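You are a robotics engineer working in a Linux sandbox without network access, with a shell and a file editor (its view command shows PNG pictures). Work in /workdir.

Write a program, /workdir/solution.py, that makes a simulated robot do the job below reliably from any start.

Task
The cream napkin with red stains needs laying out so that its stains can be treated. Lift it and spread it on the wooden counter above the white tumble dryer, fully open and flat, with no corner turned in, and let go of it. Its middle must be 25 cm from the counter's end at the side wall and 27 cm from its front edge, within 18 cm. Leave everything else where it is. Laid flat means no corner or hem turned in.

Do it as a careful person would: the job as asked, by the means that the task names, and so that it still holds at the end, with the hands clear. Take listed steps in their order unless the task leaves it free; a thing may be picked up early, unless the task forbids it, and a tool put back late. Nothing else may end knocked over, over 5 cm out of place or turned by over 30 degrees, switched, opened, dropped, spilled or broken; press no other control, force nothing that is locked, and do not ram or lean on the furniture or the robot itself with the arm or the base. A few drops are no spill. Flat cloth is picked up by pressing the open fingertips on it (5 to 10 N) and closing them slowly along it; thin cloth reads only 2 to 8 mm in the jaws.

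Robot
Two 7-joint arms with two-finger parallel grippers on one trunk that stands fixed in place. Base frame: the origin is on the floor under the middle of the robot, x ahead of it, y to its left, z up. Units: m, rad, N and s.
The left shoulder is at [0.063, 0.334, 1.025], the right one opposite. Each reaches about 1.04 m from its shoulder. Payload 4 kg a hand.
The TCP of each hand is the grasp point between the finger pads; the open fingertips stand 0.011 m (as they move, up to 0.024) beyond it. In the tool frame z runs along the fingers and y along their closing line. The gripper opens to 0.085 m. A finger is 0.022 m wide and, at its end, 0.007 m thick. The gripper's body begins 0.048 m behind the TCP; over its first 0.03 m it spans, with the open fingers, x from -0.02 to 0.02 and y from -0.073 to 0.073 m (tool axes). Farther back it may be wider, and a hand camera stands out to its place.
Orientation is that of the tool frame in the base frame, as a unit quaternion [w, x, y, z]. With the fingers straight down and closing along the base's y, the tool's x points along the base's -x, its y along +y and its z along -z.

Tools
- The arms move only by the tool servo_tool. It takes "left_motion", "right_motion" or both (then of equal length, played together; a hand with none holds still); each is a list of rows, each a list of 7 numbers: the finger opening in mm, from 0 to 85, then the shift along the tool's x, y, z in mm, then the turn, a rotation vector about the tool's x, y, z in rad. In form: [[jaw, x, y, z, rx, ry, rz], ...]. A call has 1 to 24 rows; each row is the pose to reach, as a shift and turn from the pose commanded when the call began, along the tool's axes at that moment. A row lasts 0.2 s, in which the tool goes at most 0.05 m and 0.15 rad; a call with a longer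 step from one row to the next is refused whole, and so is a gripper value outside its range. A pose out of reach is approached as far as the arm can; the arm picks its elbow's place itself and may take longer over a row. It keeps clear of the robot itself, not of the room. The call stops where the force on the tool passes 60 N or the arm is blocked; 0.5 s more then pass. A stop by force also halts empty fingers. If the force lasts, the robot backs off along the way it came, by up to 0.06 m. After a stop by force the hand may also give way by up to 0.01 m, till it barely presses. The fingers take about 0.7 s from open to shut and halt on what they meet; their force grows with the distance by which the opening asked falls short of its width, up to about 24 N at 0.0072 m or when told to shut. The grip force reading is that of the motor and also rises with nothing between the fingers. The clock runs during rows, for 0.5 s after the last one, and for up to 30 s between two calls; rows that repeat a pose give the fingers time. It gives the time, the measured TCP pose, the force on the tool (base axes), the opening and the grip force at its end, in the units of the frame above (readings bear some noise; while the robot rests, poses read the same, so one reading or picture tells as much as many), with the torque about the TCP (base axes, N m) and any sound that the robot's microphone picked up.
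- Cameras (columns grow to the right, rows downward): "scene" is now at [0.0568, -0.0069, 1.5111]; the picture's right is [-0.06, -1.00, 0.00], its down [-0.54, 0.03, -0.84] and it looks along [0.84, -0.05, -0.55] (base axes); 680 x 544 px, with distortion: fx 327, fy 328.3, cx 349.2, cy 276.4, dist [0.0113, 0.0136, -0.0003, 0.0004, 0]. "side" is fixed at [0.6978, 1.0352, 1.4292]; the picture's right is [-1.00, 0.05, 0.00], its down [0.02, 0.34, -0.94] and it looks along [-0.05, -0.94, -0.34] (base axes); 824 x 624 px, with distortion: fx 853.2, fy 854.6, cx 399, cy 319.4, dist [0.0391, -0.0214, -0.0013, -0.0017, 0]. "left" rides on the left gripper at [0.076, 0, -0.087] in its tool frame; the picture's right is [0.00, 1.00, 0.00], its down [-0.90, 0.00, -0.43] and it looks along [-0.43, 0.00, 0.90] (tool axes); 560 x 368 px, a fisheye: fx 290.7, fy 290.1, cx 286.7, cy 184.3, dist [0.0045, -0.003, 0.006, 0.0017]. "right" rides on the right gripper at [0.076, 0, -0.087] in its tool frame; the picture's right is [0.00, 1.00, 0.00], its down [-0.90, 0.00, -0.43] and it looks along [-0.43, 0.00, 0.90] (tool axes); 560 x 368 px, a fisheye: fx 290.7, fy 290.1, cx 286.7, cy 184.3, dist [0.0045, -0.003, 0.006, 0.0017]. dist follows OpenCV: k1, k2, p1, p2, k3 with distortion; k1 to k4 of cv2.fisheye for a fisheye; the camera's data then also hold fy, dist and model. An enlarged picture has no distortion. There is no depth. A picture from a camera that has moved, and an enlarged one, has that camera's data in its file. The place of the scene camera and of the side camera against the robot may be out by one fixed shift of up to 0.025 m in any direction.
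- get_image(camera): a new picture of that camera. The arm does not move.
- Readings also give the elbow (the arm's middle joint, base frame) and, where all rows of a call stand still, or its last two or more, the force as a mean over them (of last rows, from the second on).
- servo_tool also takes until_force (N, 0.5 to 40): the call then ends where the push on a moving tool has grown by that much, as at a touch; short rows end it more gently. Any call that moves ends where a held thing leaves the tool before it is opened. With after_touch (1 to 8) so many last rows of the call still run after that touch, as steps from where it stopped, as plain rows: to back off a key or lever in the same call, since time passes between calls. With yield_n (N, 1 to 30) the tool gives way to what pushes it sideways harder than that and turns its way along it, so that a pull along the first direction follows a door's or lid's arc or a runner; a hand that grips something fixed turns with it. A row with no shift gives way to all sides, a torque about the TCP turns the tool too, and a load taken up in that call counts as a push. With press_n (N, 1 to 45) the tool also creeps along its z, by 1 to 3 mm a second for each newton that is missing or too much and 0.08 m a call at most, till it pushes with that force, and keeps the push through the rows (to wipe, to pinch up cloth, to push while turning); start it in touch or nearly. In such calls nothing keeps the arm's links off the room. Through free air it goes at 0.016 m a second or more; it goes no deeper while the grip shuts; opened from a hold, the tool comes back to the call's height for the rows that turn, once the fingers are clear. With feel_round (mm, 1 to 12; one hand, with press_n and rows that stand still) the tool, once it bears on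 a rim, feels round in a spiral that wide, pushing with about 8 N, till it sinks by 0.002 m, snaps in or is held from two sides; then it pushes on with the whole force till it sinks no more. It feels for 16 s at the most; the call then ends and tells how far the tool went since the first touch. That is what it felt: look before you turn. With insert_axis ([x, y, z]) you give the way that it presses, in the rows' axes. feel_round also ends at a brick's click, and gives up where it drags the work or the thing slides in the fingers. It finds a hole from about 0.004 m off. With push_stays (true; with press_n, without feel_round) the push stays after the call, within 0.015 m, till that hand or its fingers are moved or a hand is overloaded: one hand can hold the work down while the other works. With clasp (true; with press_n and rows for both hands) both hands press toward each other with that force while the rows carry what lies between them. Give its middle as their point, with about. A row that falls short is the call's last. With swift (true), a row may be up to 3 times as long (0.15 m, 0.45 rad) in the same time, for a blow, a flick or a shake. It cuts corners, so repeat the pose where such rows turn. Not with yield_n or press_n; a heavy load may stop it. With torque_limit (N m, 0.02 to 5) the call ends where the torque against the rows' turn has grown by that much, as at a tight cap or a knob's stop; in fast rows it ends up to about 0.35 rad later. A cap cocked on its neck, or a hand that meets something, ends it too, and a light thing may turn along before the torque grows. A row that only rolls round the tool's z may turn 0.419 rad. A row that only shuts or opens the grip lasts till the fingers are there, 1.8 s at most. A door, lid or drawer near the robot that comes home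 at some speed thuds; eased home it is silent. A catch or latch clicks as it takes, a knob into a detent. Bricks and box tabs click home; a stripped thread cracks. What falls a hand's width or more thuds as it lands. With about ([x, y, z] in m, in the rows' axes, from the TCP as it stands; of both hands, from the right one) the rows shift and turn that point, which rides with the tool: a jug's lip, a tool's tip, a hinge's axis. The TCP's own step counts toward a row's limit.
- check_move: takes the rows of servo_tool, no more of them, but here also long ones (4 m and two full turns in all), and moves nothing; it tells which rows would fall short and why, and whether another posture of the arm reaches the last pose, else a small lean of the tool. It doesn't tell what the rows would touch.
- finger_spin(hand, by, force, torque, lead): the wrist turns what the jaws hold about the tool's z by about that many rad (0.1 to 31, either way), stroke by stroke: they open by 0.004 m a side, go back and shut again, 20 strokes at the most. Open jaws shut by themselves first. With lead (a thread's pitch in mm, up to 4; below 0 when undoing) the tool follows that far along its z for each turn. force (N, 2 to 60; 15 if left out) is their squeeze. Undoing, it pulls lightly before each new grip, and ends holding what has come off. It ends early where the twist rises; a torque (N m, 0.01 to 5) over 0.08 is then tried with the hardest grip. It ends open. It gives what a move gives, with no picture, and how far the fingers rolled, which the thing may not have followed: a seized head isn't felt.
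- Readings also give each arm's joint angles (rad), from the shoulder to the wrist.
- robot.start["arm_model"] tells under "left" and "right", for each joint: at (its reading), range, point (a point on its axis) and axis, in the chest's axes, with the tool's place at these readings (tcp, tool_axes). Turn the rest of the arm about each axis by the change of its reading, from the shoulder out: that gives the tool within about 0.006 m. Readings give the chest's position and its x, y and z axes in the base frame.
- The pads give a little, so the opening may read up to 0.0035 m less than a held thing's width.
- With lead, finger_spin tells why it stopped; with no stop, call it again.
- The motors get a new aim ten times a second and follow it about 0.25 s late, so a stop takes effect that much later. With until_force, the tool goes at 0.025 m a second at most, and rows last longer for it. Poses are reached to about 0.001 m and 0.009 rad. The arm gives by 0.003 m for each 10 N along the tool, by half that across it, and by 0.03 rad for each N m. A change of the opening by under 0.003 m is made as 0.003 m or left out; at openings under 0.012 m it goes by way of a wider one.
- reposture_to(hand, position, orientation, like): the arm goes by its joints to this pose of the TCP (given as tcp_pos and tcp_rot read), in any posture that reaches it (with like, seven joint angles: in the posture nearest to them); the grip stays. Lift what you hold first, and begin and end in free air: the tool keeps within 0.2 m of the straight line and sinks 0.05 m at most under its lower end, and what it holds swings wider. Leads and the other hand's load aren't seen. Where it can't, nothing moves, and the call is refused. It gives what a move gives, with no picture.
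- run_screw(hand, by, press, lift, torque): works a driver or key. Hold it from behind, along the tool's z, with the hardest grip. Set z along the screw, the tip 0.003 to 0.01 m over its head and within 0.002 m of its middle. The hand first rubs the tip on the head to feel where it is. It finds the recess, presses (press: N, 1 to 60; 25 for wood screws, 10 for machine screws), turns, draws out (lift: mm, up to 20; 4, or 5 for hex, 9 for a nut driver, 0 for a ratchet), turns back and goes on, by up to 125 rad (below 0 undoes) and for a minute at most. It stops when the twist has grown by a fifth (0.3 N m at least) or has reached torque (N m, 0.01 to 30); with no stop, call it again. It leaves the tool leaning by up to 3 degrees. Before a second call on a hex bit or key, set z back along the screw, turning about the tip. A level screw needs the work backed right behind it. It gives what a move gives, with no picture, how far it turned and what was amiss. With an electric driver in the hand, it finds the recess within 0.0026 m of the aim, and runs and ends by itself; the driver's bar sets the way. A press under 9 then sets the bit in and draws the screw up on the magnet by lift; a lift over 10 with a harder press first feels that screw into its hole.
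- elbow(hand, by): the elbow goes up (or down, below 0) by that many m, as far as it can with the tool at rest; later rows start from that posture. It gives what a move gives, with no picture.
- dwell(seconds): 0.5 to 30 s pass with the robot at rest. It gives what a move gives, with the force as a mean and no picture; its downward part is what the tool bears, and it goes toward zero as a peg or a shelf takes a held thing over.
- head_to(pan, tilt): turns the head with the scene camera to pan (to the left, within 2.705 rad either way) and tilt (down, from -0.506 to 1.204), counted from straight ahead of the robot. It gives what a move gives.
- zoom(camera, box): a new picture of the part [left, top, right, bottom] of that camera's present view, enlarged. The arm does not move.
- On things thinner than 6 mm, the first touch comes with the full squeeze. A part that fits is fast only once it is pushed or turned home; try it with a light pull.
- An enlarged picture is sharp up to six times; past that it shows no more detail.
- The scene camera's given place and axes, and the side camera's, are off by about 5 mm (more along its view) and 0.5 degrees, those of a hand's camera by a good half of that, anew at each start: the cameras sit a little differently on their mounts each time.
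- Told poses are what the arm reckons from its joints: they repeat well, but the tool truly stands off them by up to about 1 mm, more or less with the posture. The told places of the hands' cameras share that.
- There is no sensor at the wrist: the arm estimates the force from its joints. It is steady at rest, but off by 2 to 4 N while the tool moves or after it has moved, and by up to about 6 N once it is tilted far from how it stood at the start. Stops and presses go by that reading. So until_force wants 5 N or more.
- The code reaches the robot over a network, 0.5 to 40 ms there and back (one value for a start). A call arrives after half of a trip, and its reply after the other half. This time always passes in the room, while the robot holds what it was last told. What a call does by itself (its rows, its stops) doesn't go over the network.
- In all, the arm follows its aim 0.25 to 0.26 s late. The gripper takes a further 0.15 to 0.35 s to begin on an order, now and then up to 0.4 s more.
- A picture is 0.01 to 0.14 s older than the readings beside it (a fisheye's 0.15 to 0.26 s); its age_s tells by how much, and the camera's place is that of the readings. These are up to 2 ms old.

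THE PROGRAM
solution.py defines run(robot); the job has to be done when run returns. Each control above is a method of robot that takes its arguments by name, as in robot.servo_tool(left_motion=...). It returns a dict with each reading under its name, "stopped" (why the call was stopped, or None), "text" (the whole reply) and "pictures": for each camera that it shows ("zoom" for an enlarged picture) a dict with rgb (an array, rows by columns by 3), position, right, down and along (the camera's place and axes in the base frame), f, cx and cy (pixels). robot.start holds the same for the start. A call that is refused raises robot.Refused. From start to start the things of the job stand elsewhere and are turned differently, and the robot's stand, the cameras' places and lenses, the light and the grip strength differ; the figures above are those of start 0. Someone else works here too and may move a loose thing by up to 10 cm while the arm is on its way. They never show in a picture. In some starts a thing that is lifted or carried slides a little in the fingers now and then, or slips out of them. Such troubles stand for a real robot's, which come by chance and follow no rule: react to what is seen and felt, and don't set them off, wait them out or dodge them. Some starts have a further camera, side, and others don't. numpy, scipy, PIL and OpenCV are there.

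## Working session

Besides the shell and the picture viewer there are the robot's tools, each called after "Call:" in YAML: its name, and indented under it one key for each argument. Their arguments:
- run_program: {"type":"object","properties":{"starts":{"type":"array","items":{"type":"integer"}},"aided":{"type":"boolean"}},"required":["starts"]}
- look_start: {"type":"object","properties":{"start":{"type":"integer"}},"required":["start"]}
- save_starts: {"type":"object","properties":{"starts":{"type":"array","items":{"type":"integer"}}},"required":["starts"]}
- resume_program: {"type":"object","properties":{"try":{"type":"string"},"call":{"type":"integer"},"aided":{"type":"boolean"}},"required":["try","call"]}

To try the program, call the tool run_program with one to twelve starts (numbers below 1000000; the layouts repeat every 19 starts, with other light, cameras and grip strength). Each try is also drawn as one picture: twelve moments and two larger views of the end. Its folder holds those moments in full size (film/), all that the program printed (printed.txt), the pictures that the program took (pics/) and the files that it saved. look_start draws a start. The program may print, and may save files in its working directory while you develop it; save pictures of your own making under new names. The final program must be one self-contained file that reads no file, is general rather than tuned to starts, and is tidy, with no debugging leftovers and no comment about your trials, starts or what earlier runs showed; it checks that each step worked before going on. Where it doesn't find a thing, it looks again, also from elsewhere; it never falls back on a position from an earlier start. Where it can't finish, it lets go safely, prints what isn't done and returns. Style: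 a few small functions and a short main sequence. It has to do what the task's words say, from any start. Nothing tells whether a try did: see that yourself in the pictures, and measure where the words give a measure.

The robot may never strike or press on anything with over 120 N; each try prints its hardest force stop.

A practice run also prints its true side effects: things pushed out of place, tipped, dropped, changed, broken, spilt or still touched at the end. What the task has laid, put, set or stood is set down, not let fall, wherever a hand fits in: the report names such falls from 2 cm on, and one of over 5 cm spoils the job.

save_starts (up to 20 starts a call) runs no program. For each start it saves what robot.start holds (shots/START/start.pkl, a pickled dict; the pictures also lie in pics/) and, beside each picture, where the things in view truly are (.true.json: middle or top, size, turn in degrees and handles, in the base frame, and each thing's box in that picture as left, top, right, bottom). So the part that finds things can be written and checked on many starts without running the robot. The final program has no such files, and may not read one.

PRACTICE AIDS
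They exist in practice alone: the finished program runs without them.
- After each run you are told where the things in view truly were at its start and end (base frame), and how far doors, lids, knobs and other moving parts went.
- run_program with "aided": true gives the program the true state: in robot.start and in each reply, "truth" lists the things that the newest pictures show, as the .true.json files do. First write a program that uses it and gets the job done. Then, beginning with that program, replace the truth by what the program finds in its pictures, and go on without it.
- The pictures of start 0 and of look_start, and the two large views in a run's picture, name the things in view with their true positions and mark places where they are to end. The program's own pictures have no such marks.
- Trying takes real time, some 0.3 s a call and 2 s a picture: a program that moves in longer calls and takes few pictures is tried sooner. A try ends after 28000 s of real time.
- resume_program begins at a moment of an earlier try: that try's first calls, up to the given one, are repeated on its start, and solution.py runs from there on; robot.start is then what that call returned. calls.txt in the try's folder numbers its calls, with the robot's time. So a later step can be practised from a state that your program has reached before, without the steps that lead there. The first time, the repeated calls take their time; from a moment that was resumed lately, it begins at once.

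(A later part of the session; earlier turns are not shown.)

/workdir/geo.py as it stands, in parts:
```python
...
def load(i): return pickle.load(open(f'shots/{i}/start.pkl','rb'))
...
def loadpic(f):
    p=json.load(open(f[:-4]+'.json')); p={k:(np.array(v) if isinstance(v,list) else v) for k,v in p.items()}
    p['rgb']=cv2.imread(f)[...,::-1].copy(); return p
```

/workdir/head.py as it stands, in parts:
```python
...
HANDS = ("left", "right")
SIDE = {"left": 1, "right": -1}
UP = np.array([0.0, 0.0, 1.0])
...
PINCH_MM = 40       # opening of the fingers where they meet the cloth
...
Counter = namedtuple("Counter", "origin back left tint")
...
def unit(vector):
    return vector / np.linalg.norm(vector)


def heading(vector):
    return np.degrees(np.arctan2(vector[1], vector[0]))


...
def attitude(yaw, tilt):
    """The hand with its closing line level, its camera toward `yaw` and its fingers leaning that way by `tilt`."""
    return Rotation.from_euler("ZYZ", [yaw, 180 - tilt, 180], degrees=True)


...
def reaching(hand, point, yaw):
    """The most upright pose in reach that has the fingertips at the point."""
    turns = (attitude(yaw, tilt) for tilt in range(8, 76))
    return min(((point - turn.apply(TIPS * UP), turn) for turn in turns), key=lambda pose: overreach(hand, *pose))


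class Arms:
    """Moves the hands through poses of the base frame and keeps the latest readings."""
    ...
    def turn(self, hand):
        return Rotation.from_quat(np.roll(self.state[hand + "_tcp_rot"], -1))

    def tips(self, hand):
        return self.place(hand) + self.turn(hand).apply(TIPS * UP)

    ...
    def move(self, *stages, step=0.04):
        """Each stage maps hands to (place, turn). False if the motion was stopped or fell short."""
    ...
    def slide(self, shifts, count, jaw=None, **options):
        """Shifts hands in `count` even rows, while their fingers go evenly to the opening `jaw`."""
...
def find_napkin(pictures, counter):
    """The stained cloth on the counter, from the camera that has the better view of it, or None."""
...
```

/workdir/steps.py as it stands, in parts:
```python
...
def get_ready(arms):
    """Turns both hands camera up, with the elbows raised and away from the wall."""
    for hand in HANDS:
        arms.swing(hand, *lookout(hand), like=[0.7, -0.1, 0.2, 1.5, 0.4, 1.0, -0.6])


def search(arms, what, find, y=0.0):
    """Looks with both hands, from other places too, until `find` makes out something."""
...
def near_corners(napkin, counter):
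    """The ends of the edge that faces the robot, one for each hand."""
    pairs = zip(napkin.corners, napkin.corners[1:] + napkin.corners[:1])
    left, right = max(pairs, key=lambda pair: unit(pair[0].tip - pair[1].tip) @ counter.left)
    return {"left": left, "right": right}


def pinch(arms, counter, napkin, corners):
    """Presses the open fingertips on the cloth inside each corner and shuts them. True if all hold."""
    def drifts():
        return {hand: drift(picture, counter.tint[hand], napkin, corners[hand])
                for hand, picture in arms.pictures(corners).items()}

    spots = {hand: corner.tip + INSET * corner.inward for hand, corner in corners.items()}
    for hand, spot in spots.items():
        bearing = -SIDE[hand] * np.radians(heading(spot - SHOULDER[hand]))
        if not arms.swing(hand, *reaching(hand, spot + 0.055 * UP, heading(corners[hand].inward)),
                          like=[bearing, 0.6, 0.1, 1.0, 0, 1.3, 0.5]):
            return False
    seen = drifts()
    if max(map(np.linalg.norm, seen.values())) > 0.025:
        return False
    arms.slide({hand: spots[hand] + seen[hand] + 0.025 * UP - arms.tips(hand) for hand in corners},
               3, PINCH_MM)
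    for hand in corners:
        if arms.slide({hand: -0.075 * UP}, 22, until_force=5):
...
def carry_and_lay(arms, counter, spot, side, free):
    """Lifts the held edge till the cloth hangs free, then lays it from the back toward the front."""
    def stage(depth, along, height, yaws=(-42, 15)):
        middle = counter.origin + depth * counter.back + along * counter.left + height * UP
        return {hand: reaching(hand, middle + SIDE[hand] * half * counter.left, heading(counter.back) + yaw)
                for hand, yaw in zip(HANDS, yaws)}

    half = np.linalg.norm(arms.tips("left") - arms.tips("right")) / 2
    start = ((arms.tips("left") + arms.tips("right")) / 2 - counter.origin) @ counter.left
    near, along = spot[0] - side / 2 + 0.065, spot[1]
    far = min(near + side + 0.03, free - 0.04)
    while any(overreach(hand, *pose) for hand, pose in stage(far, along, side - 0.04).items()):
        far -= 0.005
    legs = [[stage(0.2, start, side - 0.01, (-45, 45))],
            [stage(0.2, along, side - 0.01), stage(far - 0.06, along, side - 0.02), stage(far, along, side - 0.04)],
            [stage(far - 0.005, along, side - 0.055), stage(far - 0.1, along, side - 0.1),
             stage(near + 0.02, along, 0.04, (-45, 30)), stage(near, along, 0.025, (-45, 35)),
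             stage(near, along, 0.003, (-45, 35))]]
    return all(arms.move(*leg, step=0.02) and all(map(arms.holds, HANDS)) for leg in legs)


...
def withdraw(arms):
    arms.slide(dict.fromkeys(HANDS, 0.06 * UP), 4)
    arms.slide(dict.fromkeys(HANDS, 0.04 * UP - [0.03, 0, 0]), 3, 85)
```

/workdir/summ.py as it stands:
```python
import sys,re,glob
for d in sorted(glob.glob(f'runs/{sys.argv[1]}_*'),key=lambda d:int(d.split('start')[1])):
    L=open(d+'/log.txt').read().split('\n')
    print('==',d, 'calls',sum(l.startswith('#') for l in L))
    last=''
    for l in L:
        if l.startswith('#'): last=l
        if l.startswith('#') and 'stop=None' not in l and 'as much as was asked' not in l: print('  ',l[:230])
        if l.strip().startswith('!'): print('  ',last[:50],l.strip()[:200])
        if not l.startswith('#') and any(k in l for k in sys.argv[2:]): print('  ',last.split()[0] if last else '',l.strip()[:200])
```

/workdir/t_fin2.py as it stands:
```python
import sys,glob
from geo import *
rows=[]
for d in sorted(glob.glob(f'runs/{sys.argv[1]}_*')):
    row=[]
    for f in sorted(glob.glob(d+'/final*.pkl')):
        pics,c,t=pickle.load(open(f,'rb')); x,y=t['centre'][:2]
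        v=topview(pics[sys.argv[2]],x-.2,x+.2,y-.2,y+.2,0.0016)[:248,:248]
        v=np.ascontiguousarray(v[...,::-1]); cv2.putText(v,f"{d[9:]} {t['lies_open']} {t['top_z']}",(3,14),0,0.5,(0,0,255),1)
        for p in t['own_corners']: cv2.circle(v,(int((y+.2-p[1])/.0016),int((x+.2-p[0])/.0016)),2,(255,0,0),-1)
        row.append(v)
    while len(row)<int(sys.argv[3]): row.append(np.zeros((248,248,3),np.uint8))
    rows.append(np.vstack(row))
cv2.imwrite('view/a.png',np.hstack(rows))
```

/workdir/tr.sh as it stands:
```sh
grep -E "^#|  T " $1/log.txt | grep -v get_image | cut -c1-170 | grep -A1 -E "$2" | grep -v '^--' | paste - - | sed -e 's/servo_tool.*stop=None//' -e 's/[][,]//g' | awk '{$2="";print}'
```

```bash
cd /workdir; python3 summ.py 012; grep -A2 -E "^#.*(carry|swing<pinch)" runs/012_start68/log.txt | grep -v -E "^--|^     l" | cut -c1-200; grep -E "blocked" -r runs/012_start68/*.txt | cut -c1-400; sh tr.sh runs/012_start21 "carry|smooth" | head -7
```

```text
== runs/012_start21 calls 58
== runs/012_start53 calls 59
   #22 [51.3] slide<pinch<g servo_tool {'press_n': 7} stop=stopped in row 11 (left hand): the held thing left the tool; the commanded pose is now the measured one
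== runs/012_start62 calls 59
   #46 [96.9] slide<pinch<g servo_tool {'press_n': 7} stop=stopped in row 11 (left hand): the held thing left the tool; the commanded pose is now the measured one
== runs/012_start68 calls 51
   #48 [111.8] move<carry_and_lay<g servo_tool {} stop=stopped in row 15 (right hand): the arm was blocked; the commanded pose is now the measured one
#12 [28.2] swing<pinch<g reposture_to {'hand': 'left'} stop=None
     r 0.460 -0.200 1.250 F -1.1 0.2 -1.5 w 0.0853 el 0.00 -0.38 1.44 q 0.7 -0.2 0.1 1.6 0.4 1.1 -0.7
#13 [31.9] swing<pinch<g reposture_to {'hand': 'right'} stop=None
     r 0.618 0.209 0.993 F -0.8 -0.4 -0.9 w 0.0853 el 0.31 -0.09 1.27 q 0.8 1.0 0.2 0.6 -0.3 1.2 0.3
#24 [52.0] move<carry_and_lay<g servo_tool {} stop=None
     r 0.684 0.214 1.216 F -2.7 3.2 -2.0 w 0.0015 el 0.28 -0.15 1.33 q 0.7 0.7 0.1 0.6 -0.3 1.0 0.3
#25 [57.4] move<carry_and_lay<g servo_tool {} stop=None
     r 0.724 -0.240 1.222 F -1.1 3.0 -0.9 w 0.002 el 0.29 -0.30 1.38 q 0.1 0.6 0.2 0.6 -0.4 1.5 0.4
#26 [61.1] move<carry_and_lay<g servo_tool {} stop=None
     r 0.965 -0.259 1.181 F -2.9 4.7 -1.3 w 0.002 el 0.39 -0.34 1.28 q -0.0 0.9 0.1 0.5 -0.6 0.7 0.6
#27 [66.2] move<carry_and_lay<g servo_tool {} stop=None
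     r 0.653 -0.283 0.939 F 0.3 3.4 0.3 w 0.0015 el 0.33 -0.30 1.35 q 0.1 0.7 0.2 1.2 -0.3 1.1 0.8
#36 [82.1] swing<pinch<g reposture_to {'hand': 'left'} stop=None
     r 0.461 -0.299 1.250 F -2.0 -0.2 -1.5 w 0.0853 el -0.05 -0.36 1.43 q 0.2 -0.3 0.1 1.7 0.1 1.0 -0.2
#37 [85.7] swing<pinch<g reposture_to {'hand': 'right'} stop=None
     r 0.626 -0.283 0.990 F -1.9 -0.2 -0.2 w 0.0853 el 0.29 -0.34 1.37 q -0.0 0.6 -0.1 1.2 -0.0 1.2 0.8
#48 [111.8] move<carry_and_lay<g servo_tool {} stop=stopped in row 15 (right hand): the arm was blocked; the commanded pose is now the measured one
     r 0.728 -0.277 1.215 F -1.3 2.1 -0.8 w 0.002 el 0.32 -0.40 1.35 q -0.2 0.7 -0.3 0.5 -0.3 1.5 0.9
runs/012_start68/log.txt:#48 [111.8] move<carry_and_lay<g servo_tool {} stop=stopped in row 15 (right hand): the arm was blocked; the commanded pose is now the measured one
runs/012_start68/printed.txt:lost stopped in row 15 (right hand): the arm was blocked; the commanded pose is now the measured one [True, True]
#24  move<carry_and_lay<g T 0.745 0.232 1.108 top 1.212 open 0.15 0.758 0.39 0.971 0.697 0.366 1.163 0.689 0.09 1.181 0.772 0.099 0.962
#25  move<carry_and_lay<g T 0.734 -0.241 1.107 top 1.21 open 0.14 0.724 -0.082 0.971 0.694 -0.113 1.155 0.669 -0.365 1.199 0.745 -0.372 0.956
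#26  move<carry_and_lay<g T 0.93 -0.262 1.082 top 1.184 open 0.13 0.924 -0.105 0.946 0.897 -0.153 1.114 0.865 -0.385 1.147 0.951 -0.375 0.933
#27  move<carry_and_lay<g T 0.736 -0.259 0.913 top 0.935 open 0.87 0.877 -0.092 0.911 0.6 -0.129 0.912 0.594 -0.395 0.929 0.887 -0.396 0.912
#28  slide<smooth_out T 0.736 -0.259 0.913 top 0.935 open 0.86 0.877 -0.092 0.911 0.6 -0.129 0.912 0.594 -0.395 0.928 0.887 -0.396 0.912
#29  slide<smooth_out T 0.736 -0.262 0.912 top 0.934 open 0.94 0.875 -0.092 0.911 0.599 -0.124 0.911 0.597 -0.412 0.911 0.894 -0.395 0.912
#30  slide<smooth_out T 0.717 -0.272 0.911 top 0.92 open 0.99 0.868 -0.111 0.911 0.575 -0.121 0.911 0.574 -0.419 0.919 0.872 -0.414 0.912
```

```bash
cd /workdir; python3 - <<'E'
s=open('steps.py').read()
s=s.replace("stage(0.2, start, side - 0.01, (-45, 45))","stage(0.2, start, side - 0.01, (-45, np.interp(start, (0.35, 0.75), (10, 45))))").replace("yaws=(-42, 15)","yaws=(-42, 10)")
s=s.replace("like=[bearing, 0.6, 0.1, 1.0, 0, 1.3, 0.5]","like=[bearing + 0.1, 0.6, 0.3, 1.0, -0.2, 1.3, 0.5]")
open('steps.py','w').write(s)
E
cat > exp7.py <<'E'
def T(arms):
    t=arms.state['truth']; t=t['things'] if isinstance(t,dict) else t
    return [x for x in t if 'napkin' in x['name']][0]
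def trail(arms,counter,hand,side):
    def stage(depth,along,height,yaw):
        p=counter.origin+depth*counter.back+(0.68+SIDE[hand]*along)*counter.left+height*UP
        return {hand:reaching(hand,p,heading(counter.back)-SIDE[hand]*yaw)}
    return arms.move(stage(0.2,-0.1,1.33*side,35),stage(0.3,-0.22,1.28*side,35),stage(0.27,-0.14,1.15*side,40),stage(0.12,0.22,0.03,55),stage(0.12,0.22,0.003,55),step=0.025)
def release(arms,hands):
    out={h:-unit(arms.turn(h).apply([1,0,0])*(1-UP)) for h in hands}
    arms.slide(dict.fromkeys(hands, 0 * UP), 4, press_n=4)
    arms.slide(dict.fromkeys(hands, 0 * UP), 8, PINCH_MM - 4, press_n=4)
    arms.slide({h:0.025*out[h] for h in hands}, 10, press_n=4)
def run(robot):
    import pickle
    arms = Arms(robot)
    get_ready(arms)
    counter = search(arms, "the counter", find_counter)
    napkin = search(arms, "the napkin", lambda pictures: find_napkin(pictures, counter))
    side=0.3
    for _ in range(3):
        if pinch(arms, counter, napkin, near_corners(napkin, counter)): break
        withdraw(arms)
        napkin = search(arms, "the napkin", lambda pictures: find_napkin(pictures, counter), napkin.middle[1])
    arms.move({h:reaching(h,arms.tips(h)+[0.1,0,0.26],-45*SIDE[h]) for h in HANDS},step=0.02)
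    keep='left' if napkin.middle[1]>0.28 else 'right'; lost=[h for h in HANDS if h!=keep][0]
    arms.slide({lost:0*UP},3,85)
    for cycle in range(3):
        arms.move({lost:(np.array([0.42,0.42 if lost=='left' else -0.3,1.25]),attitude(0,42))})
        print(trail(arms,counter,keep,side),arms.state['stopped'],end=' ')
        release(arms,[keep]); withdraw(arms)
        def look(pictures):
            pickle.dump((pictures,tuple(counter),T(arms)),open(f'final{cycle}.pkl','wb'))
            return find_napkin(pictures, counter)
        napkin = search(arms, "the napkin", look, 0.1)
        t=T(arms); print(keep,t['lies_open'],t['top_z'])
        c=max(napkin.corners,key=lambda c:c.tip@(SIDE[keep]*counter.left-0.4*counter.back))
        if cycle==2 or not pinch(arms,counter,napkin,{keep:c}): break
E
cat head.py steps.py exp7.py dev.py > solution.py; python3 -c "import solution"
```

```text
(no output)
```

Call:
run_program:
  starts: [0,5,6,11]
  aided: true

```text
start 0: the program ran to its end; ended at 82 s after 36 calls; force stops 0; side effects: stained napkin is still touched; picture: runs/013_start0/film.png
truly, at the start (base frame, m): stained napkin middle [0.722, 0.229, 0.91], its own corners [[0.858, 0.404, 0.911], [0.558, 0.365, 0.911], [0.59, 0.063, 0.911], [0.891, 0.102, 0.911]], 100% lying open; folding space top [0.771, -0.341, 0.91], turned -90.0 degrees
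truly, at the end (base frame, m): stained napkin middle [0.788, 0.29, 0.925], its own corners [[0.771, 0.255, 0.911], [0.723, 0.304, 0.912], [0.761, 0.263, 0.923], [0.878, 0.235, 0.912]], 18% lying open; folding space top [0.771, -0.341, 0.91], turned -90.0 degrees; iron cord middle [1.022, 0.387, 0.946]; iron middle [0.894, 0.609, 0.986], turned -90.0 degrees; iron heat dial middle [0.894, 0.594, 0.989], turned to 0.0 degrees (shut 0.0, open 270.0); dosing cup middle [1.052, 0.092, 0.94], turned 180.0 degrees; iron plug middle [1.103, 0.348, 1.083], turned -90.0 degrees; iron socket switch middle [1.11, 0.315, 1.107], turned to 20.0 degrees (shut 0.0, open 20.0); tumble dryer water tank middle [0.6, -0.062, 0.768], slid to 0.0 (shut 0.0, open 0.2)
truly, parts that move: iron heat dial turns from 0 (shut) to 270 (open) degrees: 0 at the start, 0 to 0 on the way, 0 at the end; tumble dryer water tank slides from 0 (shut) to 200 (open) mm: 0 at the start, 0 to 0 on the way, 0 at the end; tumble dryer program dial turns from 0 (shut) to 315 (open) degrees: -0 at the start, -0 to -0 on the way, -0 at the end; laundry cupboard right door turns from 0 (shut) to 100 (open) degrees: 0 at the start, 0 to 0 on the way, 0 at the end; iron socket switch turns from 0 (shut) to 20 (open) degrees: 20 at the start, 20 to 20 on the way, 20 at the end
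False None right 0.18 0.968

start 5: the program crashed; ended at 72 s after 33 calls; force stops 0; side effects: none; picture: runs/013_start5/film.png
truly, at the start (base frame, m): stained napkin middle [0.758, 0.213, 0.91], its own corners [[0.911, 0.374, 0.911], [0.609, 0.366, 0.911], [0.61, 0.062, 0.911], [0.913, 0.07, 0.911]], 100% lying open; folding space top [0.747, -0.358, 0.91], turned -96.0 degrees; utility light switch middle [0.125, -0.53, 1.15], turned to 20.0 degrees (shut 0.0, open 20.0); tumble dryer water tank middle [0.606, -0.063, 0.768], slid to 0.0 (shut 0.0, open 0.2); tumble dryer program dial middle [0.505, -0.236, 0.776], turned to -0.0 degrees (shut 0.0, open 315.0)
truly, at the end (base frame, m): stained napkin middle [0.829, 0.235, 0.928], its own corners [[0.858, 0.207, 0.912], [0.884, 0.296, 0.923], [0.79, 0.252, 0.922], [0.875, 0.166, 0.912]], 18% lying open; folding space top [0.747, -0.358, 0.91], turned -96.0 degrees
truly, parts that move: utility light switch turns from 0 (shut) to 20 (open) degrees: 20 at the start, 20 to 20 on the way, 20 at the end; tumble dryer water tank slides from 0 (shut) to 200 (open) mm: 0 at the start, 0 to 0 on the way, 0 at the end; tumble dryer program dial turns from 0 (shut) to 315 (open) degrees: -0 at the start, -0 to -0 on the way, -0 at the end; iron heat dial turns from 0 (shut) to 270 (open) degrees: 0 at the start, 0 to 0 on the way, 0 at the end; laundry cupboard right door turns from 0 (shut) to 100 (open) degrees: 0 at the start, 0 to 0 on the way, 0 at the end; iron socket switch turns from 0 (shut) to 20 (open) degrees: 20 at the start, 20 to 20 on the way, 20 at the end
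False None right 0.18 0.958
Traceback (most recent call last):
  File "solution.py", line 452, in run
    _note[0]=_Log(robot); _run(_note[0])
                          ~~~~^^^^^^^^^^
  File "solution.py", line 404, in run
    if cycle==2 or not pinch(arms,counter,napkin,{keep:c}): break
                       ~~~~~^^^^^^^^^^^^^^^^^^^^^^^^^^^^^^
  File "solution.py", line 442, in g
    r=fn(*a,**k)
  File "solution.py", line 311, in pinch
    if not arms.swing(hand, *reaching(hand, spot + 0.055 * UP, heading(corners[hand].inward)),
           ~~~~~~~~~~^^^^^^^^^^^^^^^^^^^^^^^^^^^^^^^^^^^^^^^^^^^^^^^^^^^^^^^^^^^^^^^^^^^^^^^^^
  File "solution.py", line 88, in swing
    self.state = self.robot.reposture_to(hand=hand, position=place.tolist(), like=like,
                 ~~~~~~~~~~~~~~~~~~~~~~~^^^^^^^^^^^^^^^^^^^^^^^^^^^^^^^^^^^^^^^^^^^^^^^
  File "solution.py", line 421, in call
    try: r=fn(**kw)
           ~~^^^^^^
Refused: it found no way there; nothing moved

start 6: the program ran to its end; ended at 168 s after 73 calls; force stops 0; side effects: none; picture: runs/013_start6/film.png
truly, at the start (base frame, m): stained napkin middle [0.727, 0.305, 0.91], its own corners [[0.865, 0.479, 0.911], [0.565, 0.443, 0.911], [0.594, 0.141, 0.911], [0.895, 0.176, 0.911]], 100% lying open; folding space top [0.77, -0.265, 0.91], turned -91.0 degrees; utility light switch middle [0.167, -0.494, 1.15], turned to 20.0 degrees (shut 0.0, open 20.0); tumble dryer program dial middle [0.517, -0.166, 0.776], turned to -0.0 degrees (shut 0.0, open 315.0)
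truly, at the end (base frame, m): stained napkin middle [0.695, 0.271, 0.917], its own corners [[0.664, 0.191, 0.911], [0.608, 0.433, 0.943], [0.677, 0.209, 0.916], [0.809, 0.186, 0.92]], 48% lying open; folding space top [0.77, -0.265, 0.91], turned -91.0 degrees
truly, parts that move: utility light switch turns from 0 (shut) to 20 (open) degrees: 20 at the start, 20 to 20 on the way, 20 at the end; tumble dryer program dial turns from 0 (shut) to 315 (open) degrees: -0 at the start, -0 to -0 on the way, -0 at the end; iron heat dial turns from 0 (shut) to 270 (open) degrees: 0 at the start, 0 to 0 on the way, 0 at the end; tumble dryer water tank slides from 0 (shut) to 200 (open) mm: 0 at the start, 0 to 0 on the way, 0 at the end; laundry cupboard right door turns from 0 (shut) to 100 (open) degrees: 0 at the start, 0 to 0 on the way, 0 at the end
True None left 0.52 0.936
True None left 0.58 0.936
True None left 0.48 0.944

start 11: the program ran to its end; ended at 171 s after 73 calls; force stops 0; side effects: none; picture: runs/013_start11/film.png
truly, at the start (base frame, m): stained napkin middle [0.701, 0.356, 0.91], its own corners [[0.82, 0.544, 0.911], [0.525, 0.477, 0.911], [0.586, 0.179, 0.911], [0.881, 0.246, 0.911]], 100% lying open; folding space top [0.803, -0.206, 0.91], turned -85.0 degrees; utility light switch middle [0.227, -0.497, 1.15], turned to 20.0 degrees (shut 0.0, open 20.0); tumble dryer program dial middle [0.541, -0.134, 0.776], turned to -0.0 degrees (shut 0.0, open 315.0)
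truly, at the end (base frame, m): stained napkin middle [0.666, 0.324, 0.917], its own corners [[0.658, 0.234, 0.911], [0.557, 0.488, 0.913], [0.659, 0.28, 0.915], [0.71, 0.273, 0.911]], 41% lying open; folding space top [0.803, -0.206, 0.91], turned -85.0 degrees
truly, parts that move: utility light switch turns from 0 (shut) to 20 (open) degrees: 20 at the start, 20 to 20 on the way, 20 at the end; tumble dryer program dial turns from 0 (shut) to 315 (open) degrees: -0 at the start, -0 to -0 on the way, -0 at the end; iron heat dial turns from 0 (shut) to 270 (open) degrees: 0 at the start, 0 to 0 on the way, 0 at the end; tumble dryer water tank slides from 0 (shut) to 200 (open) mm: 0 at the start, 0 to 0 on the way, 0 at the end; laundry cupboard right door turns from 0 (shut) to 100 (open) degrees: 0 at the start, 0 to 0 on the way, 0 at the end
True None left 0.5 0.945
True None left 0.46 0.946
True None left 0.41 0.933
```

```bash
cd /workdir; python3 summ.py 013 | cut -c1-260; grep -A1 trail runs/013_start0/log.txt | cut -c1-150; sed -i 's/rows.append(np.vstack(row))/rows.append(np.hstack(row))/; s/np.hstack(rows))$/np.vstack(rows))/' t_fin2.py; sed -i 's/x-.2,x+.2,y-.2,y+.2,0.0016/x-.25,x+.25,y-.25,y+.25,0.002/; s/(y+.2-p\[1\])\/.0016/(y+.25-p[1])\/.002/; s/(x+.2-p\[0\])\/.0016/(x+.25-p[0])\/.002/' t_fin2.py; python3 t_fin2.py 013 left 3
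```

```text
== runs/013_start0 calls 36
   #24 [59.4] move<trail servo_tool {} stop=None ! right hand out of reach, approached as far as the arm can: row 13 (row 13: joint 4 at its end (1 is at the shoulder); short by 0.024 m and 0.035 rad)
   #25 [61.1] slide<release servo_tool {'press_n': 4} ! right hand out of reach, approached as far as the arm can: row 2 (row 2: joint 4 at its end (1 is at the shoulder); short by 0.0 m and 0.0 rad)
   #26 [62.8] slide<release servo_tool {'press_n': 4} ! right hand out of reach, approached as far as the arm can: row 3 (row 3: joint 4 at its end (1 is at the shoulder); short by 0.0 m and 0.0 rad)
   #28 [67.0] slide<withdraw servo_tool {} stop=None ! right hand out of reach, approached as far as the arm can: row 2 (row 2: joint 4 at its end (1 is at the shoulder); short by 0.009 m and 0.0 rad)
== runs/013_start5 calls 33
   #24 [57.5] move<trail servo_tool {} stop=None ! right hand out of reach, approached as far as the arm can: row 11 (row 11: joint 4 at its end (1 is at the shoulder); short by 0.018 m and 0.017 rad)
   #25 [59.3] slide<release servo_tool {'press_n': 4} ! right hand out of reach, approached as far as the arm can: row 2 (row 2: joint 4 at its end (1 is at the shoulder); short by 0.0 m and 0.0 rad)
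   #26 [60.7] slide<release servo_tool {'press_n': 4} ! right hand out of reach, approached as far as the arm can: row 3 (row 3: joint 4 at its end (1 is at the shoulder); short by 0.0 m and 0.0 rad)
   #28 [64.7] slide<withdraw servo_tool {} stop=None ! right hand out of reach, approached as far as the arm can: row 2 (row 2: joint 4 at its end (1 is at the shoulder); short by 0.013 m and 0.0 rad)
   #33 reposture_to REFUSED it found no way there; nothing moved
== runs/013_start6 calls 73
   #23 [54.5] move servo_tool {} stop=stopped in row 14 (right hand): the arm was blocked (upper arm on something outside); the commanded pose is now the measured one
== runs/013_start11 calls 73
   #23 [61.1] move servo_tool {} stop=stopped in row 15 (right hand): the arm was blocked (upper arm on something outside); the commanded pose is now the measured one
   #42 [103.5] move servo_tool {} stop=stopped in row 6 (right hand): the arm was blocked (upper arm on something outside); the commanded pose is now the measured one
#24 [59.4] move<trail servo_tool {} stop=None
     r 0.750 0.281 1.305 F 1.4 1.6 0.3 w 0.0016 el 0.32 -0.08 1.25 q 0.8 1.0 0.5 0.0 -0.3 0.9 -0.2
```

View /workdir/view/a.png

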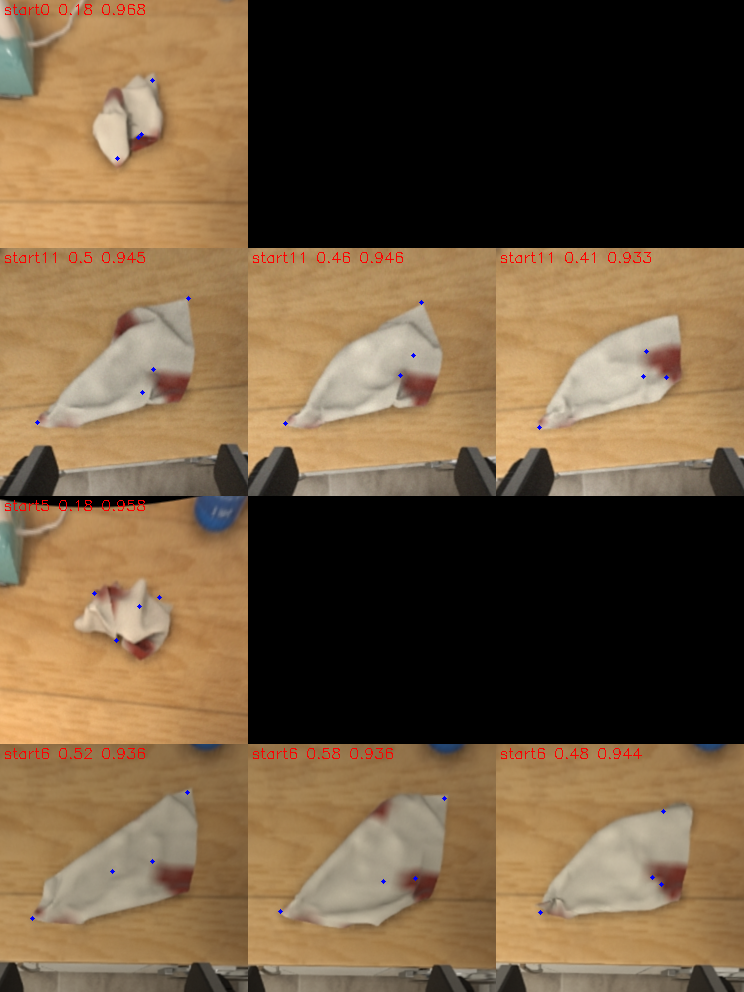

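```bash
cd /workdir; cat head.py steps.py > cand.py; cat > t_flat.py <<'E'
import sys,glob,pickle,numpy as np
from cand import *
for f in sorted(sum((glob.glob(f'runs/{r}_*/final*.pkl') for r in sys.argv[1:]),[])):
    pics,c,t=pickle.load(open(f,'rb')); c=Counter(*c); o=[]
    ns={}
    for h in HANDS:
        n=find_napkin({h:pics[h]},c); ns[h]=n
        if len(n.corners)!=4: o.append(f'{len(n.corners)} corners      '); continue
        tips=np.array([k.tip for k in n.corners])
        spans=np.r_[np.linalg.norm(tips-np.roll(tips,1,0),axis=1),np.linalg.norm(tips[:2]-tips[2:],axis=1)/np.sqrt(2),np.sqrt(n.area)]
        a=[k.angle for k in n.corners]
        o.append(f'{spans.min()/spans.max():.3f} {min(a):3.0f}-{max(a):3.0f}  ')
    d=np.array([min((k.tip-j.tip for j in ns['right'].corners),key=np.linalg.norm) for k in ns['left'].corners])
    d-=np.median(d,0)
    print(f[5:16],f[-5],t['lies_open'],f"{t['top_z']:.3f}",max(p[2] for p in t['own_corners']),'|',*o,round(abs(d[:,1]).max()*1000))
E
python3 t_flat.py 009 012
```

```text
009_start21 0 0.91 0.925 0.919 | 5 corners       0.797  72- 85   84
009_start21 1 0.99 0.921 0.919 | 0.957  68- 85   0.972  73- 83   5
009_start21 2 0.99 0.922 0.919 | 0.964  57- 81   0.960  69- 81   4
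009_start21 3 0.99 0.919 0.914 | 0.970  67- 81   0.953  76- 81   6
009_start38 0 0.99 0.917 0.913 | 0.957  73- 86   0.965  73- 82   2
009_start38 1 0.99 0.919 0.918 | 0.946  67- 81   0.966  75- 82   3
009_start38 2 0.99 0.920 0.917 | 0.965  68- 82   0.950  72- 81   7
009_start38 3 0.98 0.924 0.921 | 0.954  74- 81   0.939  63- 81   9
009_start40 0 1.0 0.917 0.913 | 0.974  63- 87   0.966  73- 84   3
009_start40 1 0.99 0.919 0.915 | 0.953  63- 86   0.964  76- 81   4
009_start40 2 0.99 0.919 0.911 | 0.952  69- 86   0.956  70- 87   5
009_start40 3 0.98 0.923 0.915 | 0.946  68- 86   0.944  70- 87   2
009_start43 0 1.0 0.916 0.913 | 0.955  77- 86   0.964  77- 82   4
009_start43 1 0.99 0.920 0.919 | 0.935  77- 96   0.930  76-104   4
009_start43 2 0.99 0.924 0.921 | 0.921  59-105   0.910  77-111   7
009_start43 3 0.98 0.924 0.919 | 0.905  74-100   0.903  77-114   9
009_start49 0 1.0 0.918 0.912 | 0.951  71- 81   0.968  73- 81   3
009_start49 1 1.0 0.920 0.919 | 0.956  69- 82   0.967  70- 83   5
009_start49 2 0.96 0.923 0.917 | 0.840  70- 82   0.860  68- 82   2
009_start49 3 0.97 0.924 0.919 | 0.882  62- 90   0.871  72- 82   6
009_start53 0 1.0 0.937 0.937 | 0.938  52- 81   0.974  72- 81   12
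009_start53 1 0.99 0.936 0.936 | 0.918  55- 77   0.965  73- 77   11
009_start53 2 1.0 0.937 0.937 | 0.957  62- 79   0.956  73- 81   7
009_start53 3 0.99 0.937 0.937 | 0.982  58- 82   0.971  73- 85   10
012_start21 0 0.99 0.916 0.915 | 0.978  74- 90   0.942  72- 90   12
012_start21 1 0.99 0.918 0.917 | 0.965  69- 82   0.965  73- 86   2
012_start53 0 1.0 0.915 0.913 | 0.954  69- 90   0.967  73- 86   7
012_start53 1 1.0 0.918 0.918 | 0.948  68- 90   0.966  73- 82   2
012_start62 0 1.0 0.917 0.913 | 0.953  74- 83   0.972  72- 85   5
012_start62 1 1.0 0.917 0.913 | 0.951  73- 85   0.946  76- 81   10
012_start68 0 1.0 0.918 0.915 | 0.963  72- 81   0.977  73- 86   7
```

```bash
cd /workdir; cat > t_flat.py <<'E'
import sys,glob,pickle,numpy as np
from cand import *
from geo import loadpic
def resid(n):
    z=np.array([complex(*(k.tip-n.middle)[:2]) for k in n.corners])*(-1j)**np.arange(4)
    u=z.sum()/abs(z.sum())
    return (z/u-np.sqrt(n.area/2))*1000
def show(name,pics,c):
    o=[]
    for h in HANDS:
        n=find_napkin({h:pics[h]},c)
        if len(n.corners)!=4: o.append(f'{len(n.corners)} corners'); continue
        r=resid(n); o.append(f'rad {r.real.min():4.0f}{r.real.max():4.0f} tan{abs(r.imag).max():3.0f} abs {abs(r+5).max():4.1f} ang {max(k.angle for k in n.corners):3.0f} |')
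    print(name,*o)
for f in sorted(sum((glob.glob(f'runs/{r}_*/final*.pkl') for r in sys.argv[1:]),[])):
    pics,c,t=pickle.load(open(f,'rb')); c=Counter(*c)
    show(f"{f[5:8]}_{f[14:16]} {f[-5]} {t['lies_open']:.2f} {t['top_z']:.3f}",pics,c)
pics={h:loadpic(sorted(glob.glob(f'runs/007_start21/pics/*_{h}.png'))[-1]) for h in HANDS}
show('007_21 rolled      ',pics,Counter(*pickle.load(open('runs/009_start21/final0.pkl','rb'))[1]))
E
python3 t_flat.py 009 012
```

```text
009_21 0 0.91 0.925 5 corners rad  -30  14 tan 25 abs 35.7 ang  85 |
009_21 1 0.99 0.921 rad   -5   6 tan  2 abs 10.6 ang  85 | rad   -4   5 tan  4 abs 10.8 ang  83 |
009_21 2 0.99 0.922 rad   -3   8 tan  4 abs 12.8 ang  81 | rad   -5   8 tan  4 abs 13.5 ang  81 |
009_21 3 0.99 0.919 rad   -3   6 tan  6 abs 12.2 ang  81 | rad   -5   6 tan  7 abs 12.4 ang  81 |
009_38 0 0.99 0.917 rad   -5   6 tan  6 abs 12.7 ang  86 | rad   -6   7 tan  7 abs 12.4 ang  82 |
009_38 1 0.99 0.919 rad   -7   8 tan  5 abs 13.7 ang  81 | rad   -5   4 tan  4 abs 10.3 ang  82 |
009_38 2 0.99 0.920 rad   -4   6 tan  6 abs 10.7 ang  82 | rad   -6   9 tan  3 abs 14.0 ang  81 |
009_38 3 0.98 0.924 rad   -5   8 tan  6 abs 13.0 ang  81 | rad   -6  15 tan  3 abs 20.0 ang  81 |
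009_40 0 1.00 0.917 rad   -4   5 tan  4 abs 10.3 ang  87 | rad   -5   8 tan  3 abs 13.0 ang  84 |
009_40 1 0.99 0.919 rad   -6   7 tan  4 abs 12.1 ang  86 | rad   -6   7 tan  3 abs 11.7 ang  81 |
009_40 2 0.99 0.919 rad   -8   7 tan  6 abs 12.0 ang  86 | rad   -6   8 tan  4 abs 13.6 ang  87 |
009_40 3 0.98 0.923 rad   -6   6 tan  9 abs 14.0 ang  86 | rad   -6  10 tan  4 abs 15.5 ang  87 |
009_43 0 1.00 0.916 rad   -9   6 tan 10 abs 11.2 ang  86 | rad   -6   8 tan  7 abs 12.7 ang  82 |
009_43 1 0.99 0.920 rad  -14   6 tan  8 abs 11.6 ang  96 | rad  -16   7 tan 14 abs 18.2 ang 104 |
009_43 2 0.99 0.924 rad  -16   7 tan 13 abs 16.9 ang 105 | rad  -22   7 tan 18 abs 24.7 ang 111 |
009_43 3 0.98 0.924 rad  -18   9 tan  7 abs 14.4 ang 100 | rad  -22   8 tan 21 abs 26.5 ang 114 |
009_49 0 1.00 0.918 rad   -4   5 tan  8 abs 12.7 ang  81 | rad   -4   4 tan  7 abs 11.5 ang  81 |
009_49 1 1.00 0.920 rad   -6   7 tan  8 abs 12.6 ang  82 | rad   -4   5 tan  6 abs  9.7 ang  83 |
009_49 2 0.96 0.923 rad  -28  11 tan 18 abs 28.6 ang  82 | rad  -22  10 tan 16 abs 23.6 ang  82 |
009_49 3 0.97 0.924 rad  -20   9 tan 11 abs 17.6 ang  90 | rad  -20   8 tan 15 abs 21.0 ang  82 |
009_53 0 1.00 0.937 rad   -5   6 tan  6 abs 12.1 ang  81 | rad   -4   6 tan  7 abs 11.5 ang  81 |
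009_53 1 0.99 0.936 rad   -3   8 tan  8 abs 13.6 ang  77 | rad   -4   5 tan  8 abs 11.9 ang  77 |
009_53 2 1.00 0.937 rad   -4   7 tan  4 abs 12.1 ang  79 | rad   -8   6 tan  5 abs 11.0 ang  81 |
009_53 3 0.99 0.937 rad   -4   5 tan  5 abs  9.5 ang  82 | rad   -6   5 tan  9 abs 10.2 ang  85 |
012_21 0 0.99 0.916 rad   -4   5 tan  3 abs 10.1 ang  90 | rad   -5   6 tan  7 abs 12.9 ang  90 |
012_21 1 0.99 0.918 rad   -6   7 tan  4 abs 12.0 ang  82 | rad   -5   7 tan  3 abs 12.6 ang  86 |
012_53 0 1.00 0.915 rad   -8   7 tan  2 abs 11.7 ang  90 | rad   -5   6 tan  5 abs 11.0 ang  86 |
012_53 1 1.00 0.918 rad   -7   6 tan  6 abs 12.5 ang  90 | rad   -4   7 tan  2 abs 12.5 ang  82 |
012_62 0 1.00 0.917 rad   -6   6 tan  8 abs 11.5 ang  83 | rad   -6   4 tan  7 abs  9.3 ang  85 |
012_62 1 1.00 0.917 rad   -7   7 tan  7 abs 12.9 ang  85 | rad   -7   4 tan  6 abs  9.5 ang  81 |
012_68 0 1.00 0.918 rad   -5   6 tan  3 abs 11.5 ang  81 | rad   -5   7 tan  7 abs 12.4 ang  86 |
007_21 rolled       rad   -7  -2 tan  5 abs  5.3 ang  85 | rad   -6  -0 tan 12 abs 13.0 ang  85 |
```

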